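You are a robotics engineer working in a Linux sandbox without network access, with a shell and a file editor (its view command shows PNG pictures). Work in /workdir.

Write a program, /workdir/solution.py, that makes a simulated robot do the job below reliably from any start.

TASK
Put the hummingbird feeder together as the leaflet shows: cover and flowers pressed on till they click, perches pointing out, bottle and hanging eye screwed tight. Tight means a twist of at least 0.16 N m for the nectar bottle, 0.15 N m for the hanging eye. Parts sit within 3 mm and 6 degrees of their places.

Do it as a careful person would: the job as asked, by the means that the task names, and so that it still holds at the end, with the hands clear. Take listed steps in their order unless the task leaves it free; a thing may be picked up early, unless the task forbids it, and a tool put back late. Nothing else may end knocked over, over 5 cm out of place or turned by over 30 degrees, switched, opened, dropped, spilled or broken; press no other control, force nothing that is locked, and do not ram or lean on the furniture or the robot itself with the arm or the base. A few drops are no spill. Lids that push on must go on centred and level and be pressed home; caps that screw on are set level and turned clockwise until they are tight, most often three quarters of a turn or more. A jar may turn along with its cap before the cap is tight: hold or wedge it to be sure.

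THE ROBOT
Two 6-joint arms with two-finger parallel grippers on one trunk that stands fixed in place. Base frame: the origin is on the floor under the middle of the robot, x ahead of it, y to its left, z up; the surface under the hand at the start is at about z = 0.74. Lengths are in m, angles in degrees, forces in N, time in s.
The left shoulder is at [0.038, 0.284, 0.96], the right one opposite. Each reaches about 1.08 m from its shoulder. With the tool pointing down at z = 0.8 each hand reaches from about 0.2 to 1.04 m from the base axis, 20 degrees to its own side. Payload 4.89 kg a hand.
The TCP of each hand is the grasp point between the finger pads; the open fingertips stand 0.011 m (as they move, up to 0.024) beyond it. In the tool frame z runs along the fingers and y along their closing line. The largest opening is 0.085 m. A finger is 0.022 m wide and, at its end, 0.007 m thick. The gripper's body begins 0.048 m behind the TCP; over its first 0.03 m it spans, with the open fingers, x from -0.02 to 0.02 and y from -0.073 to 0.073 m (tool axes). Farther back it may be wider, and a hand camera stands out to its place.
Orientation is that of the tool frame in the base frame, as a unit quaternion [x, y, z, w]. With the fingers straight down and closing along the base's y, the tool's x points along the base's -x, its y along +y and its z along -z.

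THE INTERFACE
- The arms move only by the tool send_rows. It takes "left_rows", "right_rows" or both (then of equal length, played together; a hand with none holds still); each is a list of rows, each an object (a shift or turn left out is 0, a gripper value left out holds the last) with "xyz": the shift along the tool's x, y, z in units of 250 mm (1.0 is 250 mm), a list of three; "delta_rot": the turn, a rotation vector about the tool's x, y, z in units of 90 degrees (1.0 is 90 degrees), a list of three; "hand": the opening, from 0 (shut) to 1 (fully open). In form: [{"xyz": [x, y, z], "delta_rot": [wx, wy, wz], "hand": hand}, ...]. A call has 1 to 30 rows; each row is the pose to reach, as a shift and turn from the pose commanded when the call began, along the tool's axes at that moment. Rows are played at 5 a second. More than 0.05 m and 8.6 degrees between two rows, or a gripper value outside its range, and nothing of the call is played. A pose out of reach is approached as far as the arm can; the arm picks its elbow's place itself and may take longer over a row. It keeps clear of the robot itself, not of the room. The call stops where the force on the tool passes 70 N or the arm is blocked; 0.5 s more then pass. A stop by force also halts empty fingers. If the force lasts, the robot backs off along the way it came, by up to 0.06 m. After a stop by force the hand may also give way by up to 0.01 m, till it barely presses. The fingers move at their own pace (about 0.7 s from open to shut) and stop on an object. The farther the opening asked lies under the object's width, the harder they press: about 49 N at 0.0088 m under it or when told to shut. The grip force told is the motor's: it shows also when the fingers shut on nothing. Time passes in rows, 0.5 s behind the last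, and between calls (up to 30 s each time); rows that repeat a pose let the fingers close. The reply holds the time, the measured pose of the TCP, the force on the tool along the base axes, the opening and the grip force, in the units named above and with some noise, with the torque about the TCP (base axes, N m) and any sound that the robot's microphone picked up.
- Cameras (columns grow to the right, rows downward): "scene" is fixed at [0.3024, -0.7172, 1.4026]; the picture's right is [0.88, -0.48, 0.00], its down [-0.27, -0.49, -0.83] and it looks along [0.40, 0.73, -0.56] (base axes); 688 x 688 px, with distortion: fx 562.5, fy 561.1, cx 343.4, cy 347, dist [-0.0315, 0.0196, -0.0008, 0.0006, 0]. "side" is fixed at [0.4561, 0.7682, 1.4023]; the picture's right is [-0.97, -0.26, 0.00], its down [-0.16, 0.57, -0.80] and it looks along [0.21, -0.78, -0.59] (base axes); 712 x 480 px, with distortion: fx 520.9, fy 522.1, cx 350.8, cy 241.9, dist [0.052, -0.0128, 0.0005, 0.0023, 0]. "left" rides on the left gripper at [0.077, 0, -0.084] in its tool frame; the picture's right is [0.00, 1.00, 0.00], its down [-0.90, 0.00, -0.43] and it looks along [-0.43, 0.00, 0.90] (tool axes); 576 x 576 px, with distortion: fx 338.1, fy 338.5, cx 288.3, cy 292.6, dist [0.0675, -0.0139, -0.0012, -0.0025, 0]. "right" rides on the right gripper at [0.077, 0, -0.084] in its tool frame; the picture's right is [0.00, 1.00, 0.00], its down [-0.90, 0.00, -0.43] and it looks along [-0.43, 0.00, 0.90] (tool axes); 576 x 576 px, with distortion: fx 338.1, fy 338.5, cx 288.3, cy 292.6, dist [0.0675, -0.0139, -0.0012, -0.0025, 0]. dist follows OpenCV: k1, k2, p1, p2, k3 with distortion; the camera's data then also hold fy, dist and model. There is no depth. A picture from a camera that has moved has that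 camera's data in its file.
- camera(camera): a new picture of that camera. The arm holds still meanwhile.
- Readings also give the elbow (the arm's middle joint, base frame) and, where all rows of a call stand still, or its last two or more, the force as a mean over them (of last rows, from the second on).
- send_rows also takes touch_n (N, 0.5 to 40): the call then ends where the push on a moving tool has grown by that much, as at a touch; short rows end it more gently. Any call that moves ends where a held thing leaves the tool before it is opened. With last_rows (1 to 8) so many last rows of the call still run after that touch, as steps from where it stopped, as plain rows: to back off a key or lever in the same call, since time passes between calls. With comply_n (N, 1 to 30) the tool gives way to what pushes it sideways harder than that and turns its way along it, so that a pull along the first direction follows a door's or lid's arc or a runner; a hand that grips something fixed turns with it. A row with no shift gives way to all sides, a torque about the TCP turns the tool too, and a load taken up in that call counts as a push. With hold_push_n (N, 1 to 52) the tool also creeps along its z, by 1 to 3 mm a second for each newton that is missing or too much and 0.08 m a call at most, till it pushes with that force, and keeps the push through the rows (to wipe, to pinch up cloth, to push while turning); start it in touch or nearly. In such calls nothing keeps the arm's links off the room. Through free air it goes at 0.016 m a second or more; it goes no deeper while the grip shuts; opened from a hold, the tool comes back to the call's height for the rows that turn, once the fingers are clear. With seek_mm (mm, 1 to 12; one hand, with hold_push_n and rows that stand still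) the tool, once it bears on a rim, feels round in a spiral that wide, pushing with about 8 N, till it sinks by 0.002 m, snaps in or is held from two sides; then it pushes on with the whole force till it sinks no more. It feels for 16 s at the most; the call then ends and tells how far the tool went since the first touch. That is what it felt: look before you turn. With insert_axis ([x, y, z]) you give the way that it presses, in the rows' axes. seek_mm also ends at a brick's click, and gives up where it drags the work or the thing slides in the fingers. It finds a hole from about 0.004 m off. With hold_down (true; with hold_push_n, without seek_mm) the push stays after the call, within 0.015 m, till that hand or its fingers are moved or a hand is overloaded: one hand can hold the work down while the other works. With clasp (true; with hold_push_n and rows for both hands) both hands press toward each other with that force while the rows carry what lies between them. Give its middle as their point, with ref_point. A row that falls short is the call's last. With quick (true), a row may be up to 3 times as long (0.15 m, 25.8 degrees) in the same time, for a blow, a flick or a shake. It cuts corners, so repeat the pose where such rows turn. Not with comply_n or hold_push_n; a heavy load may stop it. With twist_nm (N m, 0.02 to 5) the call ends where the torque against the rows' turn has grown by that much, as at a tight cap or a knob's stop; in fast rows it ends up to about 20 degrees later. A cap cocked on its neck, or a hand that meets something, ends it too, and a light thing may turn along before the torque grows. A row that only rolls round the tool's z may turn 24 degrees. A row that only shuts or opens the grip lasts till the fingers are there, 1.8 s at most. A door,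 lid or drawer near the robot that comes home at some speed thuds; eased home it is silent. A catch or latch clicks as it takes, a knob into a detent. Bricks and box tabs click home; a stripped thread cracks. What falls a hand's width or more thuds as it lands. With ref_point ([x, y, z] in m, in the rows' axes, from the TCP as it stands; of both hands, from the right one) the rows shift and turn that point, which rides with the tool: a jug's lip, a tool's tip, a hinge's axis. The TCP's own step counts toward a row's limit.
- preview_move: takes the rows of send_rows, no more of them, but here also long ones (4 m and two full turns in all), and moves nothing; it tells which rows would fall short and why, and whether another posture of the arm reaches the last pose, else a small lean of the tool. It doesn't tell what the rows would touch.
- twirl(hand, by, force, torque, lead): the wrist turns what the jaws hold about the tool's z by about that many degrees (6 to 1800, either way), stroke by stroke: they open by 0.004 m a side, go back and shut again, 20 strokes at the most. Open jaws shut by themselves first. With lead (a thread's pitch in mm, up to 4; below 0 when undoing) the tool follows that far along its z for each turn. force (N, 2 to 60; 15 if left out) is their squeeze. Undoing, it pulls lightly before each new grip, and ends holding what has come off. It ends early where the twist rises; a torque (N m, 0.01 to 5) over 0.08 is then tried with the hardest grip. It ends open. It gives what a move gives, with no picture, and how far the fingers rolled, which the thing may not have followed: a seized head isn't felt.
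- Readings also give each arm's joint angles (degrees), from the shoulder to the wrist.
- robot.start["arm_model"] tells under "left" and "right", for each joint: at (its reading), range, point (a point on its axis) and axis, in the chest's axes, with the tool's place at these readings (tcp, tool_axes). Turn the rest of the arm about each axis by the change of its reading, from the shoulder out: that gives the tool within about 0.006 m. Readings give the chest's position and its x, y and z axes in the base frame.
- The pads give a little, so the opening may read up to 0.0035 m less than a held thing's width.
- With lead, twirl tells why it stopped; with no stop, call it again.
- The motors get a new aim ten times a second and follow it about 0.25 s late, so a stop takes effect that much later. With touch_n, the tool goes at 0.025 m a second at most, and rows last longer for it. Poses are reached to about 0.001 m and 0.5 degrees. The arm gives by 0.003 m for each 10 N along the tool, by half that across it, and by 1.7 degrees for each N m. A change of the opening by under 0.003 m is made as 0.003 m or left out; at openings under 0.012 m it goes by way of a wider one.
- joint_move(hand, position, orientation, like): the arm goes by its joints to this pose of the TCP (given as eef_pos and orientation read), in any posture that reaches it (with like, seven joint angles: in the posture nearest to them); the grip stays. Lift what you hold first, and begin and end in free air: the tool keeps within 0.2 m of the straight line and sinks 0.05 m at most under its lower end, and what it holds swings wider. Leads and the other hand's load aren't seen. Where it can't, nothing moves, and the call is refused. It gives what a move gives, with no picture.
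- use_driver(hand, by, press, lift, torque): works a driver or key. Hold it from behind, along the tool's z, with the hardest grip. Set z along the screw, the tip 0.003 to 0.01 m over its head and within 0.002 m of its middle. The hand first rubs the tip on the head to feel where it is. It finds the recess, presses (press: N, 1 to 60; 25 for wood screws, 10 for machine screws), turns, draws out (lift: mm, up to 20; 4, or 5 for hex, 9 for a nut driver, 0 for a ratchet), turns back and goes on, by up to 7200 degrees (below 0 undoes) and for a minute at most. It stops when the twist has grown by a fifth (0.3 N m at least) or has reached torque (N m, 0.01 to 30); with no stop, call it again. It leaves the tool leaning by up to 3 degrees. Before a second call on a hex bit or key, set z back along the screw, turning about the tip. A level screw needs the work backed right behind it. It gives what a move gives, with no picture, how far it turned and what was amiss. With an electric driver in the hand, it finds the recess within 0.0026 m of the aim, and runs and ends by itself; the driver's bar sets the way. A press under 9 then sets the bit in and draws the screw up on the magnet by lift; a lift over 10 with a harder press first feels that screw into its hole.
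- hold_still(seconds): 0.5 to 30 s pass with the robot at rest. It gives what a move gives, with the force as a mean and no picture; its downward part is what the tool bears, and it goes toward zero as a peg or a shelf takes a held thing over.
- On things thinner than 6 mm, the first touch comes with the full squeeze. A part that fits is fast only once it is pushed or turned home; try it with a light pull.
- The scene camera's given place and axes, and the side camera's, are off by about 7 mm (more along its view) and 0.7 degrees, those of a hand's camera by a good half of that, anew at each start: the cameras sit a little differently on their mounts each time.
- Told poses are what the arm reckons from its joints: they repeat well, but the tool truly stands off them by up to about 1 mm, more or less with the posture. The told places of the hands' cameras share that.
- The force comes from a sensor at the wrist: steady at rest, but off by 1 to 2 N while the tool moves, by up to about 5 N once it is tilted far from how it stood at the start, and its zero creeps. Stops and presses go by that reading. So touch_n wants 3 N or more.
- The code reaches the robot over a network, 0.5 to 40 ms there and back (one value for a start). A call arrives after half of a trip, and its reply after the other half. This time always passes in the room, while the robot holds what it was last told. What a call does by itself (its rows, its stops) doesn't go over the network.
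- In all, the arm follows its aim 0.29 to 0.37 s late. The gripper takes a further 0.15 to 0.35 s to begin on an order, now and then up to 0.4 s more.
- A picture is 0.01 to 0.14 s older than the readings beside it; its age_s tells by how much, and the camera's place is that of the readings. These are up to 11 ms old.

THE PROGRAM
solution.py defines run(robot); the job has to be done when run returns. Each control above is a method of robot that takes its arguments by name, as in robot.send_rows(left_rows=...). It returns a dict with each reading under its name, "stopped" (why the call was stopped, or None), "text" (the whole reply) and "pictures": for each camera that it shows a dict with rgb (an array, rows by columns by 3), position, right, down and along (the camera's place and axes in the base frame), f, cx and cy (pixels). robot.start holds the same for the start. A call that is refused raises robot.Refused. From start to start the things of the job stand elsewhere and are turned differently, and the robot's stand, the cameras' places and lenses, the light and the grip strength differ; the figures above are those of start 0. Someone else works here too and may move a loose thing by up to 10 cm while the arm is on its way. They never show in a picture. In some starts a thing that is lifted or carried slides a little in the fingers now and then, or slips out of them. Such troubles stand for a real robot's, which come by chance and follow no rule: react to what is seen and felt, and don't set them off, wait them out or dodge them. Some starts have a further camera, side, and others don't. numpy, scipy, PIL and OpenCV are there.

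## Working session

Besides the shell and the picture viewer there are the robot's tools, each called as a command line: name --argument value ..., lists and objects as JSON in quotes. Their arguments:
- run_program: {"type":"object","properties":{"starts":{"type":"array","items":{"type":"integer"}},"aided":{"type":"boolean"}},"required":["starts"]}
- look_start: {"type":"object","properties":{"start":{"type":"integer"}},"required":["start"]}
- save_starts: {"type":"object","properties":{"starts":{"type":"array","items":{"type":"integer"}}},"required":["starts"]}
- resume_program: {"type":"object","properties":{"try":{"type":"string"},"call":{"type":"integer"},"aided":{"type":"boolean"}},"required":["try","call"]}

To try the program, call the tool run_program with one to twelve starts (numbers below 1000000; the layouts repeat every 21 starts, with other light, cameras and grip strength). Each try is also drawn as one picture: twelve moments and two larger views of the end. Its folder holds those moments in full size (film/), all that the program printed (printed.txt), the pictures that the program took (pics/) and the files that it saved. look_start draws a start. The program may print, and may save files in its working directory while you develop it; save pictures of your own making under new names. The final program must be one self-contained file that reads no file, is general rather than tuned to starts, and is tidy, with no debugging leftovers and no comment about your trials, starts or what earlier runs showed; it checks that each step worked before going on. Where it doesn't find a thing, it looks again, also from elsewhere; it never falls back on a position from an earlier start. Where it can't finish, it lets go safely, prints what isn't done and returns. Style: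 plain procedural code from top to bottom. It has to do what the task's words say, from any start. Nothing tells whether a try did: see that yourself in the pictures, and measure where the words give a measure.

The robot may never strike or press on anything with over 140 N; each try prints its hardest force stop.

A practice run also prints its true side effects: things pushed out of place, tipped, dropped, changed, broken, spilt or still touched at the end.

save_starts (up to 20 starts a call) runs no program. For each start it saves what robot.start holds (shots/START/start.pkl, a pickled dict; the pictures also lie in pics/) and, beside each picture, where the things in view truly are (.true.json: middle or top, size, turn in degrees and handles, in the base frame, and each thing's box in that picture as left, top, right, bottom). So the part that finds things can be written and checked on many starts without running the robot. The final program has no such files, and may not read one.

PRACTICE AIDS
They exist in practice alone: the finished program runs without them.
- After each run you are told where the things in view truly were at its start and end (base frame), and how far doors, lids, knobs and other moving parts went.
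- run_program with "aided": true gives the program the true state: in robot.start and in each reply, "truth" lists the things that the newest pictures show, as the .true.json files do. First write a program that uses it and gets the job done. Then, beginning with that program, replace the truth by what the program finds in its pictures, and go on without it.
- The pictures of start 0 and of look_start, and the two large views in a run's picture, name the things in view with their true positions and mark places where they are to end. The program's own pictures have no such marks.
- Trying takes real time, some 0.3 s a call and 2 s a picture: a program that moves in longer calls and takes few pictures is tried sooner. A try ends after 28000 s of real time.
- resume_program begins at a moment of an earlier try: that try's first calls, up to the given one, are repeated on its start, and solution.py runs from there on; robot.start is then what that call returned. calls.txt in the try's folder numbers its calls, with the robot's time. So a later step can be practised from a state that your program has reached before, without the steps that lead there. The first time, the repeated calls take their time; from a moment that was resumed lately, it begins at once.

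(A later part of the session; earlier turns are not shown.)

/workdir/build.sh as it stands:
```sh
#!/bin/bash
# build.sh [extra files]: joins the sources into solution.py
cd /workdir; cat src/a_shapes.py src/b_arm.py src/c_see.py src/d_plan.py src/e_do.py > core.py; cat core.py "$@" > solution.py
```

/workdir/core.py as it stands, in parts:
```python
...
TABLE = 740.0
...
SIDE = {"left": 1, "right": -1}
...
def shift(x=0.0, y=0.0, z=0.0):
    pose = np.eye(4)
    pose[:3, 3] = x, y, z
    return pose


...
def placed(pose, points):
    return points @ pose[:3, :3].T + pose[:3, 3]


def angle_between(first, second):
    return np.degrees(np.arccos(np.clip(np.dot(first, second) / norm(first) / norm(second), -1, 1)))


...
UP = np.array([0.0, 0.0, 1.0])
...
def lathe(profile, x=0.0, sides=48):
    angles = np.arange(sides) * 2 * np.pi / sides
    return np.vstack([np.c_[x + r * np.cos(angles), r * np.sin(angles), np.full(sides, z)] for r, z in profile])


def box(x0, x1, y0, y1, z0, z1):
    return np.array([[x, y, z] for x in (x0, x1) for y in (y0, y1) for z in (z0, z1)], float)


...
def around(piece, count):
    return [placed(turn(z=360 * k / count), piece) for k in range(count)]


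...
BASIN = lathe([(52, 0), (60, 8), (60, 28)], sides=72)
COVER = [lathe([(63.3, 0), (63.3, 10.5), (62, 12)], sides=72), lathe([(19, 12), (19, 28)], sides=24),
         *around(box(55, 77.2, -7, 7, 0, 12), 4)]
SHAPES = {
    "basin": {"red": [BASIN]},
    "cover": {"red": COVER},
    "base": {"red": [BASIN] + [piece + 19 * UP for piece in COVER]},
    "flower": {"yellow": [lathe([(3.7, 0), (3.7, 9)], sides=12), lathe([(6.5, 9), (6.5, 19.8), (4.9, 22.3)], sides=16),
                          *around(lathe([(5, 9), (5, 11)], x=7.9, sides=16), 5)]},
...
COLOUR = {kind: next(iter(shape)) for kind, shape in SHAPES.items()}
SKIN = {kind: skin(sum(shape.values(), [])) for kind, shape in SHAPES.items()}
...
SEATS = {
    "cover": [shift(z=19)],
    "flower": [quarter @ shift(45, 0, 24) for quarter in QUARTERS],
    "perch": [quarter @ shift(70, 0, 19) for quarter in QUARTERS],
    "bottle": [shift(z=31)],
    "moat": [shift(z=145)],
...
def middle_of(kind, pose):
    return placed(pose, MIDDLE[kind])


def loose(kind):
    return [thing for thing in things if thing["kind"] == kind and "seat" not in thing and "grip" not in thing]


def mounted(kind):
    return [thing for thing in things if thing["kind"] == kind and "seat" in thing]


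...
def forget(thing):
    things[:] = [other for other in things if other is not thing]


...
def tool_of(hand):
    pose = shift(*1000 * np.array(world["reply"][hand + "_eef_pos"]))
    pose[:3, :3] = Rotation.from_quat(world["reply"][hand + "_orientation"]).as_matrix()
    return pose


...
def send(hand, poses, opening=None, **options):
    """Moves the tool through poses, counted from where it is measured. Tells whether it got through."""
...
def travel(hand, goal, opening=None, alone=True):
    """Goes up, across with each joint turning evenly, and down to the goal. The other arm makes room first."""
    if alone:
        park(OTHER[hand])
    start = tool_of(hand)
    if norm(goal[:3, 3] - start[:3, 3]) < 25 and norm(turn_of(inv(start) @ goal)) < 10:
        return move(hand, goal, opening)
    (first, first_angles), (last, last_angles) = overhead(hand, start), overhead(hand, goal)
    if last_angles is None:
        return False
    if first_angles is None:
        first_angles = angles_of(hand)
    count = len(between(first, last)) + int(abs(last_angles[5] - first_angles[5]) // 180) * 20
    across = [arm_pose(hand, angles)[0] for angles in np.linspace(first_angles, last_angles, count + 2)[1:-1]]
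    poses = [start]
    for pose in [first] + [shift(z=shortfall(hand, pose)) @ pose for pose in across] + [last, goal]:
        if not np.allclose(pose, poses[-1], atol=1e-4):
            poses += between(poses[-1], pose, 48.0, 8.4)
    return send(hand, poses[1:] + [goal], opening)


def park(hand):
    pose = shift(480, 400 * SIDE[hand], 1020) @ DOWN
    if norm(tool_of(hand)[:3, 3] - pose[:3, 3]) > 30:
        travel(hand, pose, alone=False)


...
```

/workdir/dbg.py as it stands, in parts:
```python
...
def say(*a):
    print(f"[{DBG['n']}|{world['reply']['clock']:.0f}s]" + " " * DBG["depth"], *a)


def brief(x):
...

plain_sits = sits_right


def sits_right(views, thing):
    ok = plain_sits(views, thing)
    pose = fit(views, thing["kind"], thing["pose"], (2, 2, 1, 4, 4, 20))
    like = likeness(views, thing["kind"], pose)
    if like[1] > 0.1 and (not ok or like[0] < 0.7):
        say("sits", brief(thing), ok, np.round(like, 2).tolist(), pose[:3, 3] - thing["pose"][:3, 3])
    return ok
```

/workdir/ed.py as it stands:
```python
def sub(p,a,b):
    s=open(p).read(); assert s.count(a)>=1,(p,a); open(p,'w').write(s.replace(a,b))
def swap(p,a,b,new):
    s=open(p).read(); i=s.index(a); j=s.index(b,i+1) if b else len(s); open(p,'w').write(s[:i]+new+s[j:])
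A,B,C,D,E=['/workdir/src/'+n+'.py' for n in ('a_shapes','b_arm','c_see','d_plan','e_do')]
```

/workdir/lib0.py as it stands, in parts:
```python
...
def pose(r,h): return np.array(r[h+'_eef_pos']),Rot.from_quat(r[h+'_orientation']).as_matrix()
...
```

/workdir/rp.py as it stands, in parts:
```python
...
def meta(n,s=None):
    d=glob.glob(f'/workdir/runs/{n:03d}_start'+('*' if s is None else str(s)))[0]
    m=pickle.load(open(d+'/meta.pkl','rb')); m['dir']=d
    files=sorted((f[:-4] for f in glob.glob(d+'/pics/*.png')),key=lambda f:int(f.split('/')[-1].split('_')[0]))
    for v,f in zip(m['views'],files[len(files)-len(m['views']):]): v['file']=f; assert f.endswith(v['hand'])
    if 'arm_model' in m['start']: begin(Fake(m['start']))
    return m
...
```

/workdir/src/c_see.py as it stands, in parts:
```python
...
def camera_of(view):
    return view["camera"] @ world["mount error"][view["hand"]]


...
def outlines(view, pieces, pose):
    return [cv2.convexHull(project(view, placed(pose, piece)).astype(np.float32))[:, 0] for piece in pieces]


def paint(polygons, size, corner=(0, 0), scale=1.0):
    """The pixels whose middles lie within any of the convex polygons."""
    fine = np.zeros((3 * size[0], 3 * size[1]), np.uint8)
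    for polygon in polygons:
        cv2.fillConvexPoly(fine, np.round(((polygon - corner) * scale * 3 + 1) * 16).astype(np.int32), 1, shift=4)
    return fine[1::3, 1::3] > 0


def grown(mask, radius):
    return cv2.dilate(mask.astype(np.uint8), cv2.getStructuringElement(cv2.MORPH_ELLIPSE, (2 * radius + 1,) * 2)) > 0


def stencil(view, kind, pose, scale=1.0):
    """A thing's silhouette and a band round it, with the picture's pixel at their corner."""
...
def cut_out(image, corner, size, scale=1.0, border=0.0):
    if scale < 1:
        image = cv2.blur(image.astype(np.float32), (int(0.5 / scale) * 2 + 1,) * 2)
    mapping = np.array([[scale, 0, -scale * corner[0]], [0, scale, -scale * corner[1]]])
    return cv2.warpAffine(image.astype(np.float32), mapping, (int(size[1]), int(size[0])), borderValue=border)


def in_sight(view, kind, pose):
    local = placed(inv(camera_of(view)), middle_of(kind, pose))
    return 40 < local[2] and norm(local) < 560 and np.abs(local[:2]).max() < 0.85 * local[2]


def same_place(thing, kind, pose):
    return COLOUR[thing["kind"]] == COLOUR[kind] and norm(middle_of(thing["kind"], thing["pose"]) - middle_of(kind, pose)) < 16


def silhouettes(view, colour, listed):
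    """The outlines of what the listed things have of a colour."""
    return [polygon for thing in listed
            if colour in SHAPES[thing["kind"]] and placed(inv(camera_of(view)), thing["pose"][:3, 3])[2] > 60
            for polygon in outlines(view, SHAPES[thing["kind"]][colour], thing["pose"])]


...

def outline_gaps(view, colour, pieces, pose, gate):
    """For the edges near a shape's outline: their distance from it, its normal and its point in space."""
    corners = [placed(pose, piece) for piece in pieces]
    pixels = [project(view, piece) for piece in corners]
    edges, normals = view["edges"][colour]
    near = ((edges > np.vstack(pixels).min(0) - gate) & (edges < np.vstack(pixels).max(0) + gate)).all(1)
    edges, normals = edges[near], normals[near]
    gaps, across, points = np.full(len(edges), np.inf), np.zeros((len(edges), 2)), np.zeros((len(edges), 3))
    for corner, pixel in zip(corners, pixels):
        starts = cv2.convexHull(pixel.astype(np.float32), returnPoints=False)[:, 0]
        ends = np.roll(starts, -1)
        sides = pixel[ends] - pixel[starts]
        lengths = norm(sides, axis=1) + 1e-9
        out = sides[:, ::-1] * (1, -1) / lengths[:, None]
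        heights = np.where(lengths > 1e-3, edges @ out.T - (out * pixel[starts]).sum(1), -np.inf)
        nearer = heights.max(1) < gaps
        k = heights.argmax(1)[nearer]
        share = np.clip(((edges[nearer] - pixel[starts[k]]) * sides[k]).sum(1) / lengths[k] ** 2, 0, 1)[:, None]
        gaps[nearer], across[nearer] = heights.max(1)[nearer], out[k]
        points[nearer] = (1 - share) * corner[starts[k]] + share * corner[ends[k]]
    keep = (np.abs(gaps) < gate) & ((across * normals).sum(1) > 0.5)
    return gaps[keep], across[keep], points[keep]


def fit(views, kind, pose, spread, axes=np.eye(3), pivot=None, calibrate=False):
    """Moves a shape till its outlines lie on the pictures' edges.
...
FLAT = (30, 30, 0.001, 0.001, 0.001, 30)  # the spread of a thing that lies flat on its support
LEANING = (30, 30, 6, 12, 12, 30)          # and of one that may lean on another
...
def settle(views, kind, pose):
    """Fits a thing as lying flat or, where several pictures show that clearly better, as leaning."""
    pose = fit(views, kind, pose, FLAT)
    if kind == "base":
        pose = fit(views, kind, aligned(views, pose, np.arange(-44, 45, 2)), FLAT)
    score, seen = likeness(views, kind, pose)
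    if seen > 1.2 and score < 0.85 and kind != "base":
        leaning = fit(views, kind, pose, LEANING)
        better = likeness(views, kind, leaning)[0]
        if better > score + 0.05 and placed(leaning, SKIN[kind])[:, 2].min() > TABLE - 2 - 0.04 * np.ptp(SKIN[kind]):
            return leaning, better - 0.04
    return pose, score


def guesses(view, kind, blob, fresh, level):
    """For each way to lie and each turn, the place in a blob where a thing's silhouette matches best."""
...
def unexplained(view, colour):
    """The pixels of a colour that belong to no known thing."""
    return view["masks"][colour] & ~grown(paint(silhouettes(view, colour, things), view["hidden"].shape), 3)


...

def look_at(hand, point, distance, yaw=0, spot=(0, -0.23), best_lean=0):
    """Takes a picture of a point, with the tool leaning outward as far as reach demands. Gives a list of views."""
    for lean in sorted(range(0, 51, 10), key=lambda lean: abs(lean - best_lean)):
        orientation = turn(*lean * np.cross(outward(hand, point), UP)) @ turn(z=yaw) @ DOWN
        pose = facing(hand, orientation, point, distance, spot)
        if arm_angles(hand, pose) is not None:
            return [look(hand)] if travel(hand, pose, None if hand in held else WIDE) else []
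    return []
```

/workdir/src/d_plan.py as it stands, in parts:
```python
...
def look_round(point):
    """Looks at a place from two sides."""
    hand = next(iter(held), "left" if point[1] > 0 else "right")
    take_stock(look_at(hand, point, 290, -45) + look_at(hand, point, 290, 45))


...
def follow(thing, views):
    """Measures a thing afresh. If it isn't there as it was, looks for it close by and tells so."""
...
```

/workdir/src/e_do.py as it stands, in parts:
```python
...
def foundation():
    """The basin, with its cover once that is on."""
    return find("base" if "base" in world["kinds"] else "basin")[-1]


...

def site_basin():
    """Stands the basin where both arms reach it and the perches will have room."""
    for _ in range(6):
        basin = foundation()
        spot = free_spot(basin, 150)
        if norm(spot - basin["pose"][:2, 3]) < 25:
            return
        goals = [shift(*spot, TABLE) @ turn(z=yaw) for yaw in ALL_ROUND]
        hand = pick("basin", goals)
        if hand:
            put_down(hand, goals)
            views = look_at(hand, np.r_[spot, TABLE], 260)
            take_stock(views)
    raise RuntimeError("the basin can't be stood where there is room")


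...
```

```bash
cd /workdir; cat > q.py <<'E'
from ed import *
swap(A,'COVER = [','SHAPES = {','''COVER = [lathe([(56, 0), (64, 5.5), (64, 10.5), (63.2, 12)], sides=72), lathe([(19, 12), (19, 28)], sides=24),
         *around(box(55, 77.7, -6.7, 6.7, 3.3, 11.2), 4)]
''')
sub(B,'''    return send(hand, poses[1:] + [goal], opening)
''','''    return send(hand, poses[1:] + [goal], opening) and norm(tool_of(hand)[:3, 3] - goal[:3, 3]) < 6
''')
sub(B,'shift(480, 400 * SIDE[hand], 1020)','shift(430, 520 * SIDE[hand], 1030)')
swap(C,'''def silhouettes(''','''def outline_gaps(''','''def silhouettes(view, listed, colour=None):
    """The outlines of the listed things, or of what they have of one colour."""
    return [polygon for thing in listed if placed(inv(camera_of(view)), thing["pose"][:3, 3])[2] > 60
            for own, pieces in SHAPES[thing["kind"]].items() if colour in (None, own)
            for polygon in outlines(view, pieces, thing["pose"])]


def likeness(views, kind, pose):
    """How well the pictures show a thing at a pose (1 at best), and in how many it would be seen.

    What others of its colour fill doesn't count, nor what higher things or unknown ones may hide.
    """
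    scores, weights, middle = [0.0], [1e-6], middle_of(kind, pose)
    others = [thing for thing in things if norm((thing["pose"][:3, 3] - middle)[:2]) < 220 and not same_place(thing, kind, pose)]
    higher = [thing for thing in others if middle_of(thing["kind"], thing["pose"])[2] > middle[2]]
    for view in views:
        if in_sight(view, kind, pose):
            inside, band, corner = stencil(view, kind, pose)
            own, hidden, covered = (cut_out(mask, corner, inside.shape, border=border) > 0 for mask, border in
                                    ((view["masks"][COLOUR[kind]], 0), (view["hidden"], 1), (view["covered"], 1)))
            taken = paint(silhouettes(view, others, COLOUR[kind]) + silhouettes(view, higher), inside.shape, corner)
            clear = ~grown(taken, 2) & (own | ~hidden)
            shown = clear & (own | ~covered | paint(silhouettes(view, others), inside.shape, corner))
            if shown[inside].mean() > 0.3 and (band & clear).any():
                scores.append(own[inside & shown].mean() - own[band & clear].mean())
                weights.append(shown[inside].mean())
    return np.average(scores, weights=weights), sum(weights)


''')
sub(C,'silhouettes(view, colour, things)','silhouettes(view, things, colour)')
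swap(C,'''        leaning = fit(views, kind, pose, LEANING)''','''    return pose, score


def guesses''','''        leaning = fit(views, kind, pose, LEANING)
        height = placed(leaning, SKIN[kind])[:, 2].min() - TABLE
        leaning = fit(views, kind, shift(z=max(-height, 0)) @ leaning, FLAT)
        better = likeness(views, kind, leaning)[0]
        if better > score + 0.05 and (height > 5 or angle_between(leaning[2, :3], pose[2, :3]) > 5):
            return leaning, better - 0.04
''')
sub(C,''', best_lean=0):''','''):''')
sub(C,'''sorted(range(0, 51, 10), key=lambda lean: abs(lean - best_lean))''','''range(0, 51, 10)''')
swap(E,'''def sits_right(''','''def site_basin():''','''def seat_likeness(views, thing):
    return likeness(views, thing["kind"], fit(views, thing["kind"], thing["pose"], (1, 1, 0.5, 3, 3, 20)))


def inspect(hand):
    """Looks at the feeder from as many sides as it takes to see all that was pushed on. What is gone is looked for."""
    views, doubtful = [], mounted("flower") + mounted("perch") + mounted("moat")
    distance, spot = (280, (0, 0)) if mounted("bottle") else (220, (0, -0.23))
    for yaw in (0, 140, -140, 70, -70):
        base = foundation()
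        views += look_at(hand, base["pose"][:3, 3] + 30 * UP, distance, yaw, spot)
        if not follow(base, views):
            views = []
        doubtful = [thing for thing in doubtful if seat_likeness(views[-1:], thing)[0] < 0.5]
        if not doubtful:
            return
    for thing in doubtful:
        if seat_likeness(views, thing)[1] > 0.8:
            forget(thing)
    look_round(foundation()["pose"][:3, 3])


''')
import re
s=open('dbg.py').read(); s=s[:s.index('plain_sits = ')]+'''plain_sits = seat_likeness


def seat_likeness(views, thing):
    like = plain_sits(views, thing)
    if like[1] > 0.1 and like[0] < 0.65:
        say("sits", brief(thing), np.round(like, 2).tolist())
    return like
'''; open('dbg.py','w').write(s)
E
python q.py; ./build.sh dbg.py; cat > q.py <<'E'
from rp import *
import time
m=meta(25,1)
for c in (329,331,334,336,338,244,312,314):
    v=view(m,c,True); t0=time.time()
    print(c,round(settle([v],'base',loose('base')[0]['pose'])[1],2),[(t['kind'][0],np.round(seat_likeness([v],t),2).tolist()) for t in mounted('flower')+mounted('perch')+mounted('moat')],round(time.time()-t0,2))
# absent parts: views taken before they were mounted
for c in (121,140,198,213):
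    v=view(m,c,True); b=loose('base')[0]
    print(c,[(k[0],np.round(seat_likeness([v],{'kind':k,'pose':b['pose']@s}),2).tolist()) for k in('flower','perch') for s in SEATS[k]])
v=view(m,314,True); b=loose('base')[0]; print('no moat',seat_likeness([v],{'kind':'moat','pose':b['pose']@SEATS['moat'][0]}))
v=view(m,312,True); b=loose('base')[0]; print('no moat',seat_likeness([v],{'kind':'moat','pose':b['pose']@SEATS['moat'][0]}))
for s,c in ((1,83),(2,83),(2,96)):
    v=view(meta(25,s),c,True); t=loose('cover')[0]; print('cover',settle([v],'cover',t['pose'])[1])
E
python q.py; cat v3.py
```

```text
329 0.96 [('f', [0.0, 0.0]), ('f', [0.92, 1.0]), ('f', [0.94, 1.0]), ('f', [0.94, 1.0]), ('p', [0.69, 1.0]), ('p', [0.0, 0.0]), ('p', [0.87, 1.0]), ('p', [0.73, 1.0]), ('m', [0.91, 0.59])] 0.17
331 0.95 [('f', [0.0, 0.0]), ('f', [0.95, 1.0]), ('f', [0.93, 1.0]), ('f', [0.72, 0.3]), ('p', [0.85, 0.99]), ('p', [0.71, 0.95]), ('p', [0.79, 1.0]), ('p', [0.63, 0.99]), ('m', [0.94, 0.59])] 0.19
334 0.98 [('f', [0.0, 0.0]), ('f', [0.9, 0.41]), ('f', [0.89, 1.0]), ('f', [0.93, 0.79]), ('p', [0.69, 1.0]), ('p', [0.82, 0.7]), ('p', [0.73, 1.0]), ('p', [0.74, 1.0]), ('m', [0.0, 0.0])] 0.17
336 0.94 [('f', [0.0, 0.0]), ('f', [0.92, 1.0]), ('f', [0.91, 1.0]), ('f', [0.89, 0.97]), ('p', [0.8, 1.0]), ('p', [0.0, 0.0]), ('p', [0.86, 1.0]), ('p', [0.66, 1.0]), ('m', [0.92, 0.6])] 0.17
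338 0.97 [('f', [0.0, 0.0]), ('f', [0.82, 0.72]), ('f', [0.94, 1.0]), ('f', [0.95, 1.0]), ('p', [0.64, 1.0]), ('p', [0.0, 0.0]), ('p', [0.83, 1.0]), ('p', [0.78, 1.0]), ('m', [0.97, 0.54])] 0.17
244 0.96 [('f', [0.93, 1.0]), ('f', [0.94, 1.0]), ('f', [0.92, 1.0]), ('f', [0.94, 1.0]), ('p', [0.69, 1.0]), ('p', [0.73, 1.0]), ('p', [0.81, 1.0]), ('p', [0.75, 1.0])] 0.17
312 0.93 [('f', [0.8, 0.37]), ('f', [0.0, 0.0]), ('f', [0.92, 1.0]), ('f', [0.91, 1.0]), ('p', [0.63, 0.95]), ('p', [0.63, 0.96]), ('p', [0.78, 1.0]), ('p', [0.81, 1.0])] 0.16
314 0.96 [('f', [0.0, 0.0]), ('f', [0.93, 0.48]), ('f', [0.92, 1.0]), ('f', [0.94, 1.0]), ('p', [0.71, 1.0]), ('p', [0.8, 0.82]), ('p', [0.73, 1.0]), ('p', [0.7, 1.0])] 0.17
121 [('f', [0.0, 0.98]), ('f', [0.0, 0.92]), ('f', [0.0, 0.92]), ('f', [0.94, 1.0]), ('p', [0.0, 0.96]), ('p', [0.0, 0.97]), ('p', [0.0, 1.0]), ('p', [0.0, 0.97])]
140 [('f', [0.95, 1.0]), ('f', [0.0, 0.92]), ('f', [0.0, 0.91]), ('f', [0.94, 1.0]), ('p', [0.0, 0.96]), ('p', [0.0, 0.98]), ('p', [0.0, 1.0]), ('p', [0.0, 0.98])]
198 [('f', [0.93, 1.0]), ('f', [0.94, 1.0]), ('f', [0.92, 1.0]), ('f', [0.93, 1.0]), ('p', [0.0, 1.0]), ('p', [0.0, 1.0]), ('p', [0.0, 0.95]), ('p', [0.67, 1.0])]
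213 [('f', [0.96, 1.0]), ('f', [0.95, 1.0]), ('f', [0.94, 1.0]), ('f', [0.94, 1.0]), ('p', [0.75, 1.0]), ('p', [0.0, 0.99]), ('p', [0.0, 1.0]), ('p', [0.71, 1.0])]
no moat (np.float64(0.0), 1e-06)
no moat (np.float64(-0.0070950976757227485), np.float64(0.6053874168618267))
cover 0.8699045189348406
cover 0.9215024419337519
cover 0.915525412444824
import sys,time
from rp import *
for n in map(int,sys.argv[1:]):
    m=meta(n); s=int(m['dir'].split('start')[1])%21
    true=[x for x in map(to_thing,truth_list(s)) if x]
    vs=[view(m,v) for v in m['views'][:8]]
    def show():
        for th in things:
            mm=middle_of(th['kind'],th['pose'])
            o=min(true,key=lambda o:norm(middle_of(o['kind'],o['pose'])-mm))
            print('   ',th['kind'],mm.round(),f"{th['score']:.2f}",o['kind'] if o['kind']!=th['kind'] else '',(mm-middle_of(o['kind'],o['pose'])).round(1), round(angle_between(th['pose'][:3,2],o['pose'][:3,2])), round(angle_between(th['pose'][:3,0],o['pose'][:3,0])) if th['kind']=='perch' else '')
    t=time.time();take_stock(vs,['red']);print(n,time.time()-t);show()
    things.clear(); world['mount error']=m['views'][17]['error']
    t=time.time();take_stock(vs);print(time.time()-t);show()
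```

```bash
cd /workdir; ls; cat src/a_shapes.py src/b_arm.py
```

```text
all.txt
build.sh
c1.py
c2.py
core.py
dbg.py
e1.py
e10.py
e11.py
e12.py
e13.py
e14.py
e15.py
e16.py
e17.py
e18.py
e2.py
e3.py
e4.py
e5.py
e6.py
e7.py
e8.py
e9.py
ed.py
k1.py
k2.py
lg.sh
lib0.py
m1.py
m2.py
m3.py
m4.py
mont.py
p1.py
p2.py
p3.py
pics
q.py
q2.py
rp.py
rp2.py
runs
shots
show.py
solution.py
src
src_bak1
start0
t1.py
tr.py
v
v1.py
v2.py
v3.py
vis0.py
"""Puts the hummingbird feeder together with two arms.

The hand cameras pick the parts out by colour and fit their shapes to the outlines. Each part is
gripped in the least awkward way that clears its neighbours, passed to the other hand where it has
to be turned upright, measured in the fingers and lowered onto its seat by touch. Then it is pressed
till it clicks or screwed till it is tight, and looked at before the next part is begun.

Poses are 4 x 4 matrices in the base frame. Lengths are in mm and angles in degrees.
"""
from itertools import product

import cv2
import numpy as np
from numpy.linalg import inv, norm
from scipy.ndimage import map_coordinates
from scipy.spatial import ConvexHull, cKDTree
from scipy.spatial.transform import Rotation

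TABLE = 740.0
HANDS = ("left", "right")
OTHER = {"left": "right", "right": "left"}
SIDE = {"left": 1, "right": -1}
WIDE = 85.0

world = {}   # the robot, its last reply, the arms' models and the cameras' mounts
things = []  # what is known to stand on the table, to sit on the feeder or to be in a hand
held = {}    # hand: the thing in it


# ---------------------------------------------------------------- poses

def shift(x=0.0, y=0.0, z=0.0):
    pose = np.eye(4)
    pose[:3, 3] = x, y, z
    return pose


def turn(x=0.0, y=0.0, z=0.0):
    """The pose of a rotation vector."""
    pose = np.eye(4)
    pose[:3, :3] = cv2.Rodrigues(np.radians([x, y, z]))[0]
    return pose


def turn_of(pose):
    return np.degrees(Rotation.from_matrix(pose[:3, :3]).as_rotvec())


def turn_onto(start, end):
    """The least turn that takes one direction into another."""
    axis = np.cross(start, end)
    angle = np.degrees(np.arctan2(norm(axis), np.dot(start, end)))
    return turn(*angle * axis / norm(axis)) if norm(axis) > 1e-9 else turn(y=angle)


def about(point, motion):
    return shift(*point) @ motion @ shift(*-np.asarray(point))


def placed(pose, points):
    return points @ pose[:3, :3].T + pose[:3, 3]


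def angle_between(first, second):
    return np.degrees(np.arccos(np.clip(np.dot(first, second) / norm(first) / norm(second), -1, 1)))


def between(start, end, step=45.0, angle=8.0):
    """Evenly spaced poses that lead from start to end."""
    way, swing = end[:3, 3] - start[:3, 3], turn_of(inv(start) @ end)
    count = int(np.ceil(max(norm(way) / step, norm(swing) / angle, 1)))
    return [shift(*way * k / count) @ start @ turn(*swing * k / count) for k in range(1, count + 1)]


UP = np.array([0.0, 0.0, 1.0])
DOWN = turn(y=180)


# ---------------------------------------------------------------- the parts

def lathe(profile, x=0.0, sides=48):
    angles = np.arange(sides) * 2 * np.pi / sides
    return np.vstack([np.c_[x + r * np.cos(angles), r * np.sin(angles), np.full(sides, z)] for r, z in profile])


def box(x0, x1, y0, y1, z0, z1):
    return np.array([[x, y, z] for x in (x0, x1) for y in (y0, y1) for z in (z0, z1)], float)


def rod(start, end, radius, sides=12):
    way = np.subtract(end, start)
    return placed(shift(*start) @ turn_onto(UP, way), lathe([(radius, 0), (radius, norm(way))], sides=sides))


def around(piece, count):
    return [placed(turn(z=360 * k / count), piece) for k in range(count)]


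def skin(pieces, spacing=4.0):
    """Points all over the surface of convex pieces."""
    points = []
    for piece in pieces:
        faces = np.unique(ConvexHull(piece).equations.round(4), axis=0)
        axes = [np.linspace(a, b, int((b - a) / spacing) + 2) for a, b in zip(piece.min(0), piece.max(0))]
        grid = np.stack(np.meshgrid(*axes), -1).reshape(-1, 3)
        heights = grid @ faces[:, :3].T + faces[:, 3]
        near = np.abs(heights.max(1)) < spacing / 2
        points += [piece, (grid - heights.max(1)[:, None] * faces[heights.argmax(1), :3])[near]]
    return np.vstack(points)


# A shape is a set of convex pieces for each of its colours, the main colour first. Its origin lies
# under its axis, and z points up as the part sits in the finished feeder.
BASIN = lathe([(52, 0), (60, 8), (60, 28)], sides=72)
COVER = [lathe([(56, 0), (64, 5.5), (64, 10.5), (63.2, 12)], sides=72), lathe([(19, 12), (19, 28)], sides=24),
         *around(box(55, 77.7, -6.7, 6.7, 3.3, 11.2), 4)]
SHAPES = {
    "basin": {"red": [BASIN]},
    "cover": {"red": COVER},
    "base": {"red": [BASIN] + [piece + 19 * UP for piece in COVER]},
    "flower": {"yellow": [lathe([(3.7, 0), (3.7, 9)], sides=12), lathe([(6.5, 9), (6.5, 19.8), (4.9, 22.3)], sides=16),
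                          *around(lathe([(5, 9), (5, 11)], x=7.9, sides=16), 5)]},
    "perch": {"green": [box(-4, 4, -4, 4, 0, 12),
                        np.vstack([box(-5, 5, -5, 5, 12, 28), box(-6, 6, -5, 5, 13, 27), box(-5, 5, -6, 6, 13, 27)]),
                        rod((0, 0, 18.2), (14.3, 0, 18.2), 2.5), rod((14.3, 0, 18.2), (38, 0, 3), 2.5),
                        rod((38, -20, 3), (38, 20, 3), 3)]},
    "bottle": {"pink": [lathe([(15, 0), (15, 20)], sides=24),
                        lathe([(15, 18), (28, 34), (28, 102), (25, 107), (18, 110)], sides=32)],
               "red": [lathe([(16.8, 110), (16.8, 114)], sides=32)],
               "brass": [lathe([(3, 114), (3, 126)], sides=8)]},
    "moat": {"red": [lathe([(20, 0), (27, 16)])]},
    "eye": {"green": [lathe([(8, 0), (8, 17)], sides=24), rod((0, -4, 30), (0, 4, 30), 14.3, sides=32)]},
    "flower holder": {"wood": [box(-92, 92, -20, 20, 0, 14)]},
    "bottle holder": {"wood": [box(-38, 38, -38, 38, 0, 10), lathe([(11, 10), (11, 26)], sides=12)]},
}
COLOUR = {kind: next(iter(shape)) for kind, shape in SHAPES.items()}
SKIN = {kind: skin(sum(shape.values(), [])) for kind, shape in SHAPES.items()}
MIDDLE = {kind: (points.min(0) + points.max(0)) / 2 for kind, points in SKIN.items()}

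# The ways a thing can lie: its own direction that then points down, and the turn after which it looks alike.
LIES = {
    "basin": [((0, 0, -1), 1)],
    "cover": [((0, 0, -1), 90)],
    "base": [((0, 0, -1), 90)],
    "flower": [((0, 0, -1), 72), ((-0.66, 0, -0.75), 360), ((-0.87, 0, 0.5), 360), ((0, 0, 1), 72)],
    "perch": [((0, 0, -1), 360), ((0.56, 0, 0.83), 360), ((-0.32, 0.95, 0), 360), ((-0.32, -0.95, 0), 360),
              ((0, 0.84, 0.54), 360), ((0, -0.84, 0.54), 360), ((-1, 0, 0), 360)],
    "bottle": [((1, 0, 0), 360), ((0, 0, -1), 1)],
    "moat": [((0, 0, -1), 1), ((0, 0, 1), 1)],
    "eye": [((0, 0.99, 0.14), 360), ((0, 0, -1), 180)],
    "flower holder": [((0, 0, -1), 180)],
    "bottle holder": [((0, 0, -1), 90)],
}

# Where the parts sit, from the middle of the basin's foot.
QUARTERS = [turn(z=yaw) for yaw in (0, 90, 180, 270)]
SEATS = {
    "cover": [shift(z=19)],
    "flower": [quarter @ shift(45, 0, 24) for quarter in QUARTERS],
    "perch": [quarter @ shift(70, 0, 19) for quarter in QUARTERS],
    "bottle": [shift(z=31)],
    "moat": [shift(z=145)],
    "eye": [shift(z=148)],
}
# A part's height over its seat when it meets the rim, and when it has gone in as far as it goes freely.
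ENTRY = {"cover": (9, 2), "flower": (8, 1), "perch": (12, 0), "bottle": (16, 6), "moat": (12, 0), "eye": (9, 4.5)}
SAG = about((0, 0, 6), turn(y=6))  # a perch hangs in its socket's play
# Of the parts that screw on: pitch, the wrist's stroke, the opening in which they stand free, the turn that is too much.
THREADS = {"bottle": (3.2, 220, 72, 1500), "eye": (1.0, 180, 42, 3000)}
TIGHT = 0.22  # N m, with room over what the bottle and the eye ask for

# Ways to pinch a part: width, the height that the pads stay over, how far the tips go past the axis
# when they come from the side, the pinch's distance from the axis, turns about the axis, leans from it.
ALL_ROUND = np.arange(0, 360, 15)
LEANS = (0, -15, 15, -30, 30, -45, 45)
PINCHES = {
    "basin": [(3, 12, 11, radius, ALL_ROUND, LEANS) for radius in (58.5, -58.5)],
    "cover": [(38, 14, 11, 0, ALL_ROUND, LEANS)],
    "flower": [(12.8, 12.3, 11, 0, ALL_ROUND, LEANS)],
    "perch": [(12, 15, 11, 0, (0, 180), LEANS), (12, 22, 11, 0, (90, 270), LEANS)],
    "bottle": [(56, 72, 11, 0, ALL_ROUND, (0,))],
    "moat": [(54, 4, 11, 0, ALL_ROUND, LEANS)],
    "eye": [(8, 21, 11, 0, (0, 180), (0,))],
}
# Pinches of the lower end, which leave the top free for the other hand. The pads stay under the height.
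SIDEWAYS = [sign * lean for sign in (1, -1) for lean in (60, 75, 90, 105, 120)]
LOW_PINCHES = {
    "flower": [(7.4, 7.5, 5, 0, ALL_ROUND, (0, -30, 30, -60, 60, -75, 75, -90, 90))],
    "perch": [(8, 10.5, 4, 0, (0, 90, 180, 270), range(-90, 91, 15))],
    "bottle": [(56, 60, 14, 0, ALL_ROUND, SIDEWAYS)],
    "eye": [(16, 15, 5, 0, ALL_ROUND, SIDEWAYS + [-45, 45, -98, 98])],
}


def middle_of(kind, pose):
    return placed(pose, MIDDLE[kind])


def loose(kind):
    return [thing for thing in things if thing["kind"] == kind and "seat" not in thing and "grip" not in thing]


def mounted(kind):
    return [thing for thing in things if thing["kind"] == kind and "seat" in thing]


def missing():
    """The parts that aren't on the feeder yet, in the leaflet's order."""
    return [kind for kind, seats in SEATS.items() if kind in world["kinds"] for _ in seats[len(mounted(kind)):]]


def forget(thing):
    things[:] = [other for other in things if other is not thing]


def set_pose(thing, pose):
    """Notes a thing's place; what sits on the feeder goes with its base."""
    thing["pose"] = pose
    if thing["kind"] == "base":
        for other in things:
            if "seat" in other:
                other["pose"] = pose @ other["seat"]


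# ---------------------------------------------------------------- the hands and arms

def fingertip(opening):
    """How far the fingertips stand beyond the TCP."""
    return np.sqrt(57.15 ** 2 - (opening / 2 - 5.3) ** 2) - 32.4


def hand_boxes(opening):
    """Boxes round the pad, finger, links, body and camera, for the tool's side with positive y."""
    tip, half = fingertip(opening), opening / 2
    return np.array([[-11, 11, half, half + 7.5, tip - 19, tip],
                     [-11, 11, half, half + 17, tip - 37, tip - 19],
                     [-20, 20, max(half - 11, 0), half + 31, -48, tip - 37],
                     [-38, 38, 0, max(half + 31, 60), -140, -48],
                     [38, 102, 0, 26, -128, -72]])


def hand_points(opening, count=2):
    grids = [np.meshgrid(*[np.linspace(a, b, count) for a, b in part.reshape(3, 2)]) for part in hand_boxes(opening)]
    points = np.vstack([np.stack(grid, -1).reshape(-1, 3) for grid in grids])
    return np.vstack([points, points * (1, -1, 1)])


def hand_gap(tool, boxes, points):
    """The least distance between the hand's boxes and points."""
    local = placed(inv(tool), points)
    local[:, 1] = np.abs(local[:, 1])
    outside = np.maximum(np.maximum(boxes[:, None, 0::2] - local, local - boxes[:, None, 1::2]), 0)
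    return np.sqrt((outside ** 2).sum(2).min())


def arm_pose(hand, angles):
    """The tool's pose and the joints' places and axes for six joint angles."""
    model = world["arms"][hand]
    pose, points, axes = world["chest"], [], []
    for angle, at, point, axis in zip(angles, model["at"], model["point"], model["axis"]):
        points.append(placed(pose, point))
        axes.append(pose[:3, :3] @ axis)
        pose = pose @ about(point, turn(*axis * (angle - at)))
    return pose @ model["tool"], np.array(points), np.array(axes)


def arm_angles(hand, tool):
    """Joint angles that reach a pose with some room to their limits, or None."""
    model = world["arms"][hand]
    angles = model["at"].copy()
    for _ in range(30):
        pose, points, axes = arm_pose(hand, angles)
        error = np.r_[tool[:3, 3] - pose[:3, 3], 300 * np.radians(turn_of(tool @ inv(pose)))]
        if norm(error) < 0.5:
            angles[5] = (angles[5] + 180) % 360 - 180
            room = np.minimum(angles - model["range"][:, 0], model["range"][:, 1] - angles)
            return angles if room.min() > 6 and room[2] > 14 and 20 < angles[4] < 160 else None
        slopes = np.vstack([np.cross(axes, pose[:3, 3] - points).T, 300 * axes.T])
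        step = np.degrees(slopes.T @ np.linalg.solve(slopes @ slopes.T + 100 * np.eye(6), error))
        angles += step / max(1, np.abs(step[:5]).max() / 25)
        angles[2] = max(angles[2], 8)
    return None


def outward(hand, point):
    """The level direction from the arm's first joint to a point."""
    way = (point - placed(world["chest"], world["arms"][hand]["point"][0])) * (1, 1, 0)
    return way / norm(way)


def tool_of(hand):
    pose = shift(*1000 * np.array(world["reply"][hand + "_eef_pos"]))
    pose[:3, :3] = Rotation.from_quat(world["reply"][hand + "_orientation"]).as_matrix()
    return pose


def angles_of(hand):
    return np.delete(world["reply"][hand + "_joint angles"], 2)


def opening_of(hand):
    return 1000 * world["reply"][hand + "_gripper_width"]


def load_on(hand):
    """The upward force on the tool and the twist about the upright."""
    return np.array([world["reply"][hand + "_contact_force"][2], world["reply"][hand + "_moment"][2]])


def send(hand, poses, opening=None, **options):
    """Moves the tool through poses, counted from where it is measured. Tells whether it got through."""
    for first in range(0, len(poses), 30):
        rows, start = [], inv(poses[first - 1] if first else tool_of(hand))
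        for pose in poses[first:first + 30]:
            rows.append({"xyz": list((start @ pose)[:3, 3] / 250), "delta_rot": list(turn_of(start @ pose) / 90)})
            if opening is not None:
                rows[-1]["hand"] = float(np.clip(opening / WIDE, 0, 1))
        reply = world["reply"] = world["robot"].send_rows(**{hand + "_rows": rows}, **options)
        world["clicked"] |= any("heard" in line and ("snap" in line or "click" in line)
                                for line in reply["text"].splitlines())
        if hand in held:
            held[hand]["pose"] = tool_of(hand) @ held[hand]["grip"]
        if reply["stopped"]:
            world["slipped"] |= "left the tool" in reply["stopped"]
            return False
    return True


def move(hand, goal, opening=None, step=45.0, **options):
    """Moves the tool in a straight line and lets it settle."""
    return send(hand, between(tool_of(hand), goal, step) + [goal], opening, **options)


def set_fingers(hand, opening):
    send(hand, [tool_of(hand)] * 2, opening)
    return opening_of(hand)


def shortfall(hand, tool):
    """How far the hand, with what it holds, hangs under the height at which it clears everything."""
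    points = hand_points(0)
    if hand in held:
        points = np.vstack([points, placed(held[hand]["grip"], SKIN[held[hand]["kind"]])])
    tops = [placed(thing["pose"], SKIN[thing["kind"]])[:, 2].max() for thing in things if "grip" not in thing]
    return max(0.0, max([TABLE + 55] + tops) + 20 - placed(tool, points)[:, 2].min())


def overhead(hand, tool):
    """The pose over this one that clears everything, drawn in toward the arm as far as reach demands."""
    raised = shift(z=shortfall(hand, tool)) @ tool
    for pull in range(0, 161, 20):
        pose = shift(*-pull * outward(hand, tool[:3, 3])) @ raised
        angles = arm_angles(hand, pose)
        if angles is not None:
            return pose, angles
    return raised, None


def travel(hand, goal, opening=None, alone=True):
    """Goes up, across with each joint turning evenly, and down to the goal. The other arm makes room first."""
    if alone:
        park(OTHER[hand])
    start = tool_of(hand)
    if norm(goal[:3, 3] - start[:3, 3]) < 25 and norm(turn_of(inv(start) @ goal)) < 10:
        return move(hand, goal, opening)
    (first, first_angles), (last, last_angles) = overhead(hand, start), overhead(hand, goal)
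    if last_angles is None:
        return False
    if first_angles is None:
        first_angles = angles_of(hand)
    count = len(between(first, last)) + int(abs(last_angles[5] - first_angles[5]) // 180) * 20
    across = [arm_pose(hand, angles)[0] for angles in np.linspace(first_angles, last_angles, count + 2)[1:-1]]
    poses = [start]
    for pose in [first] + [shift(z=shortfall(hand, pose)) @ pose for pose in across] + [last, goal]:
        if not np.allclose(pose, poses[-1], atol=1e-4):
            poses += between(poses[-1], pose, 48.0, 8.4)
    return send(hand, poses[1:] + [goal], opening) and norm(tool_of(hand)[:3, 3] - goal[:3, 3]) < 6


def park(hand):
    pose = shift(430, 520 * SIDE[hand], 1030) @ DOWN
    if norm(tool_of(hand)[:3, 3] - pose[:3, 3]) > 30:
        travel(hand, pose, alone=False)
```

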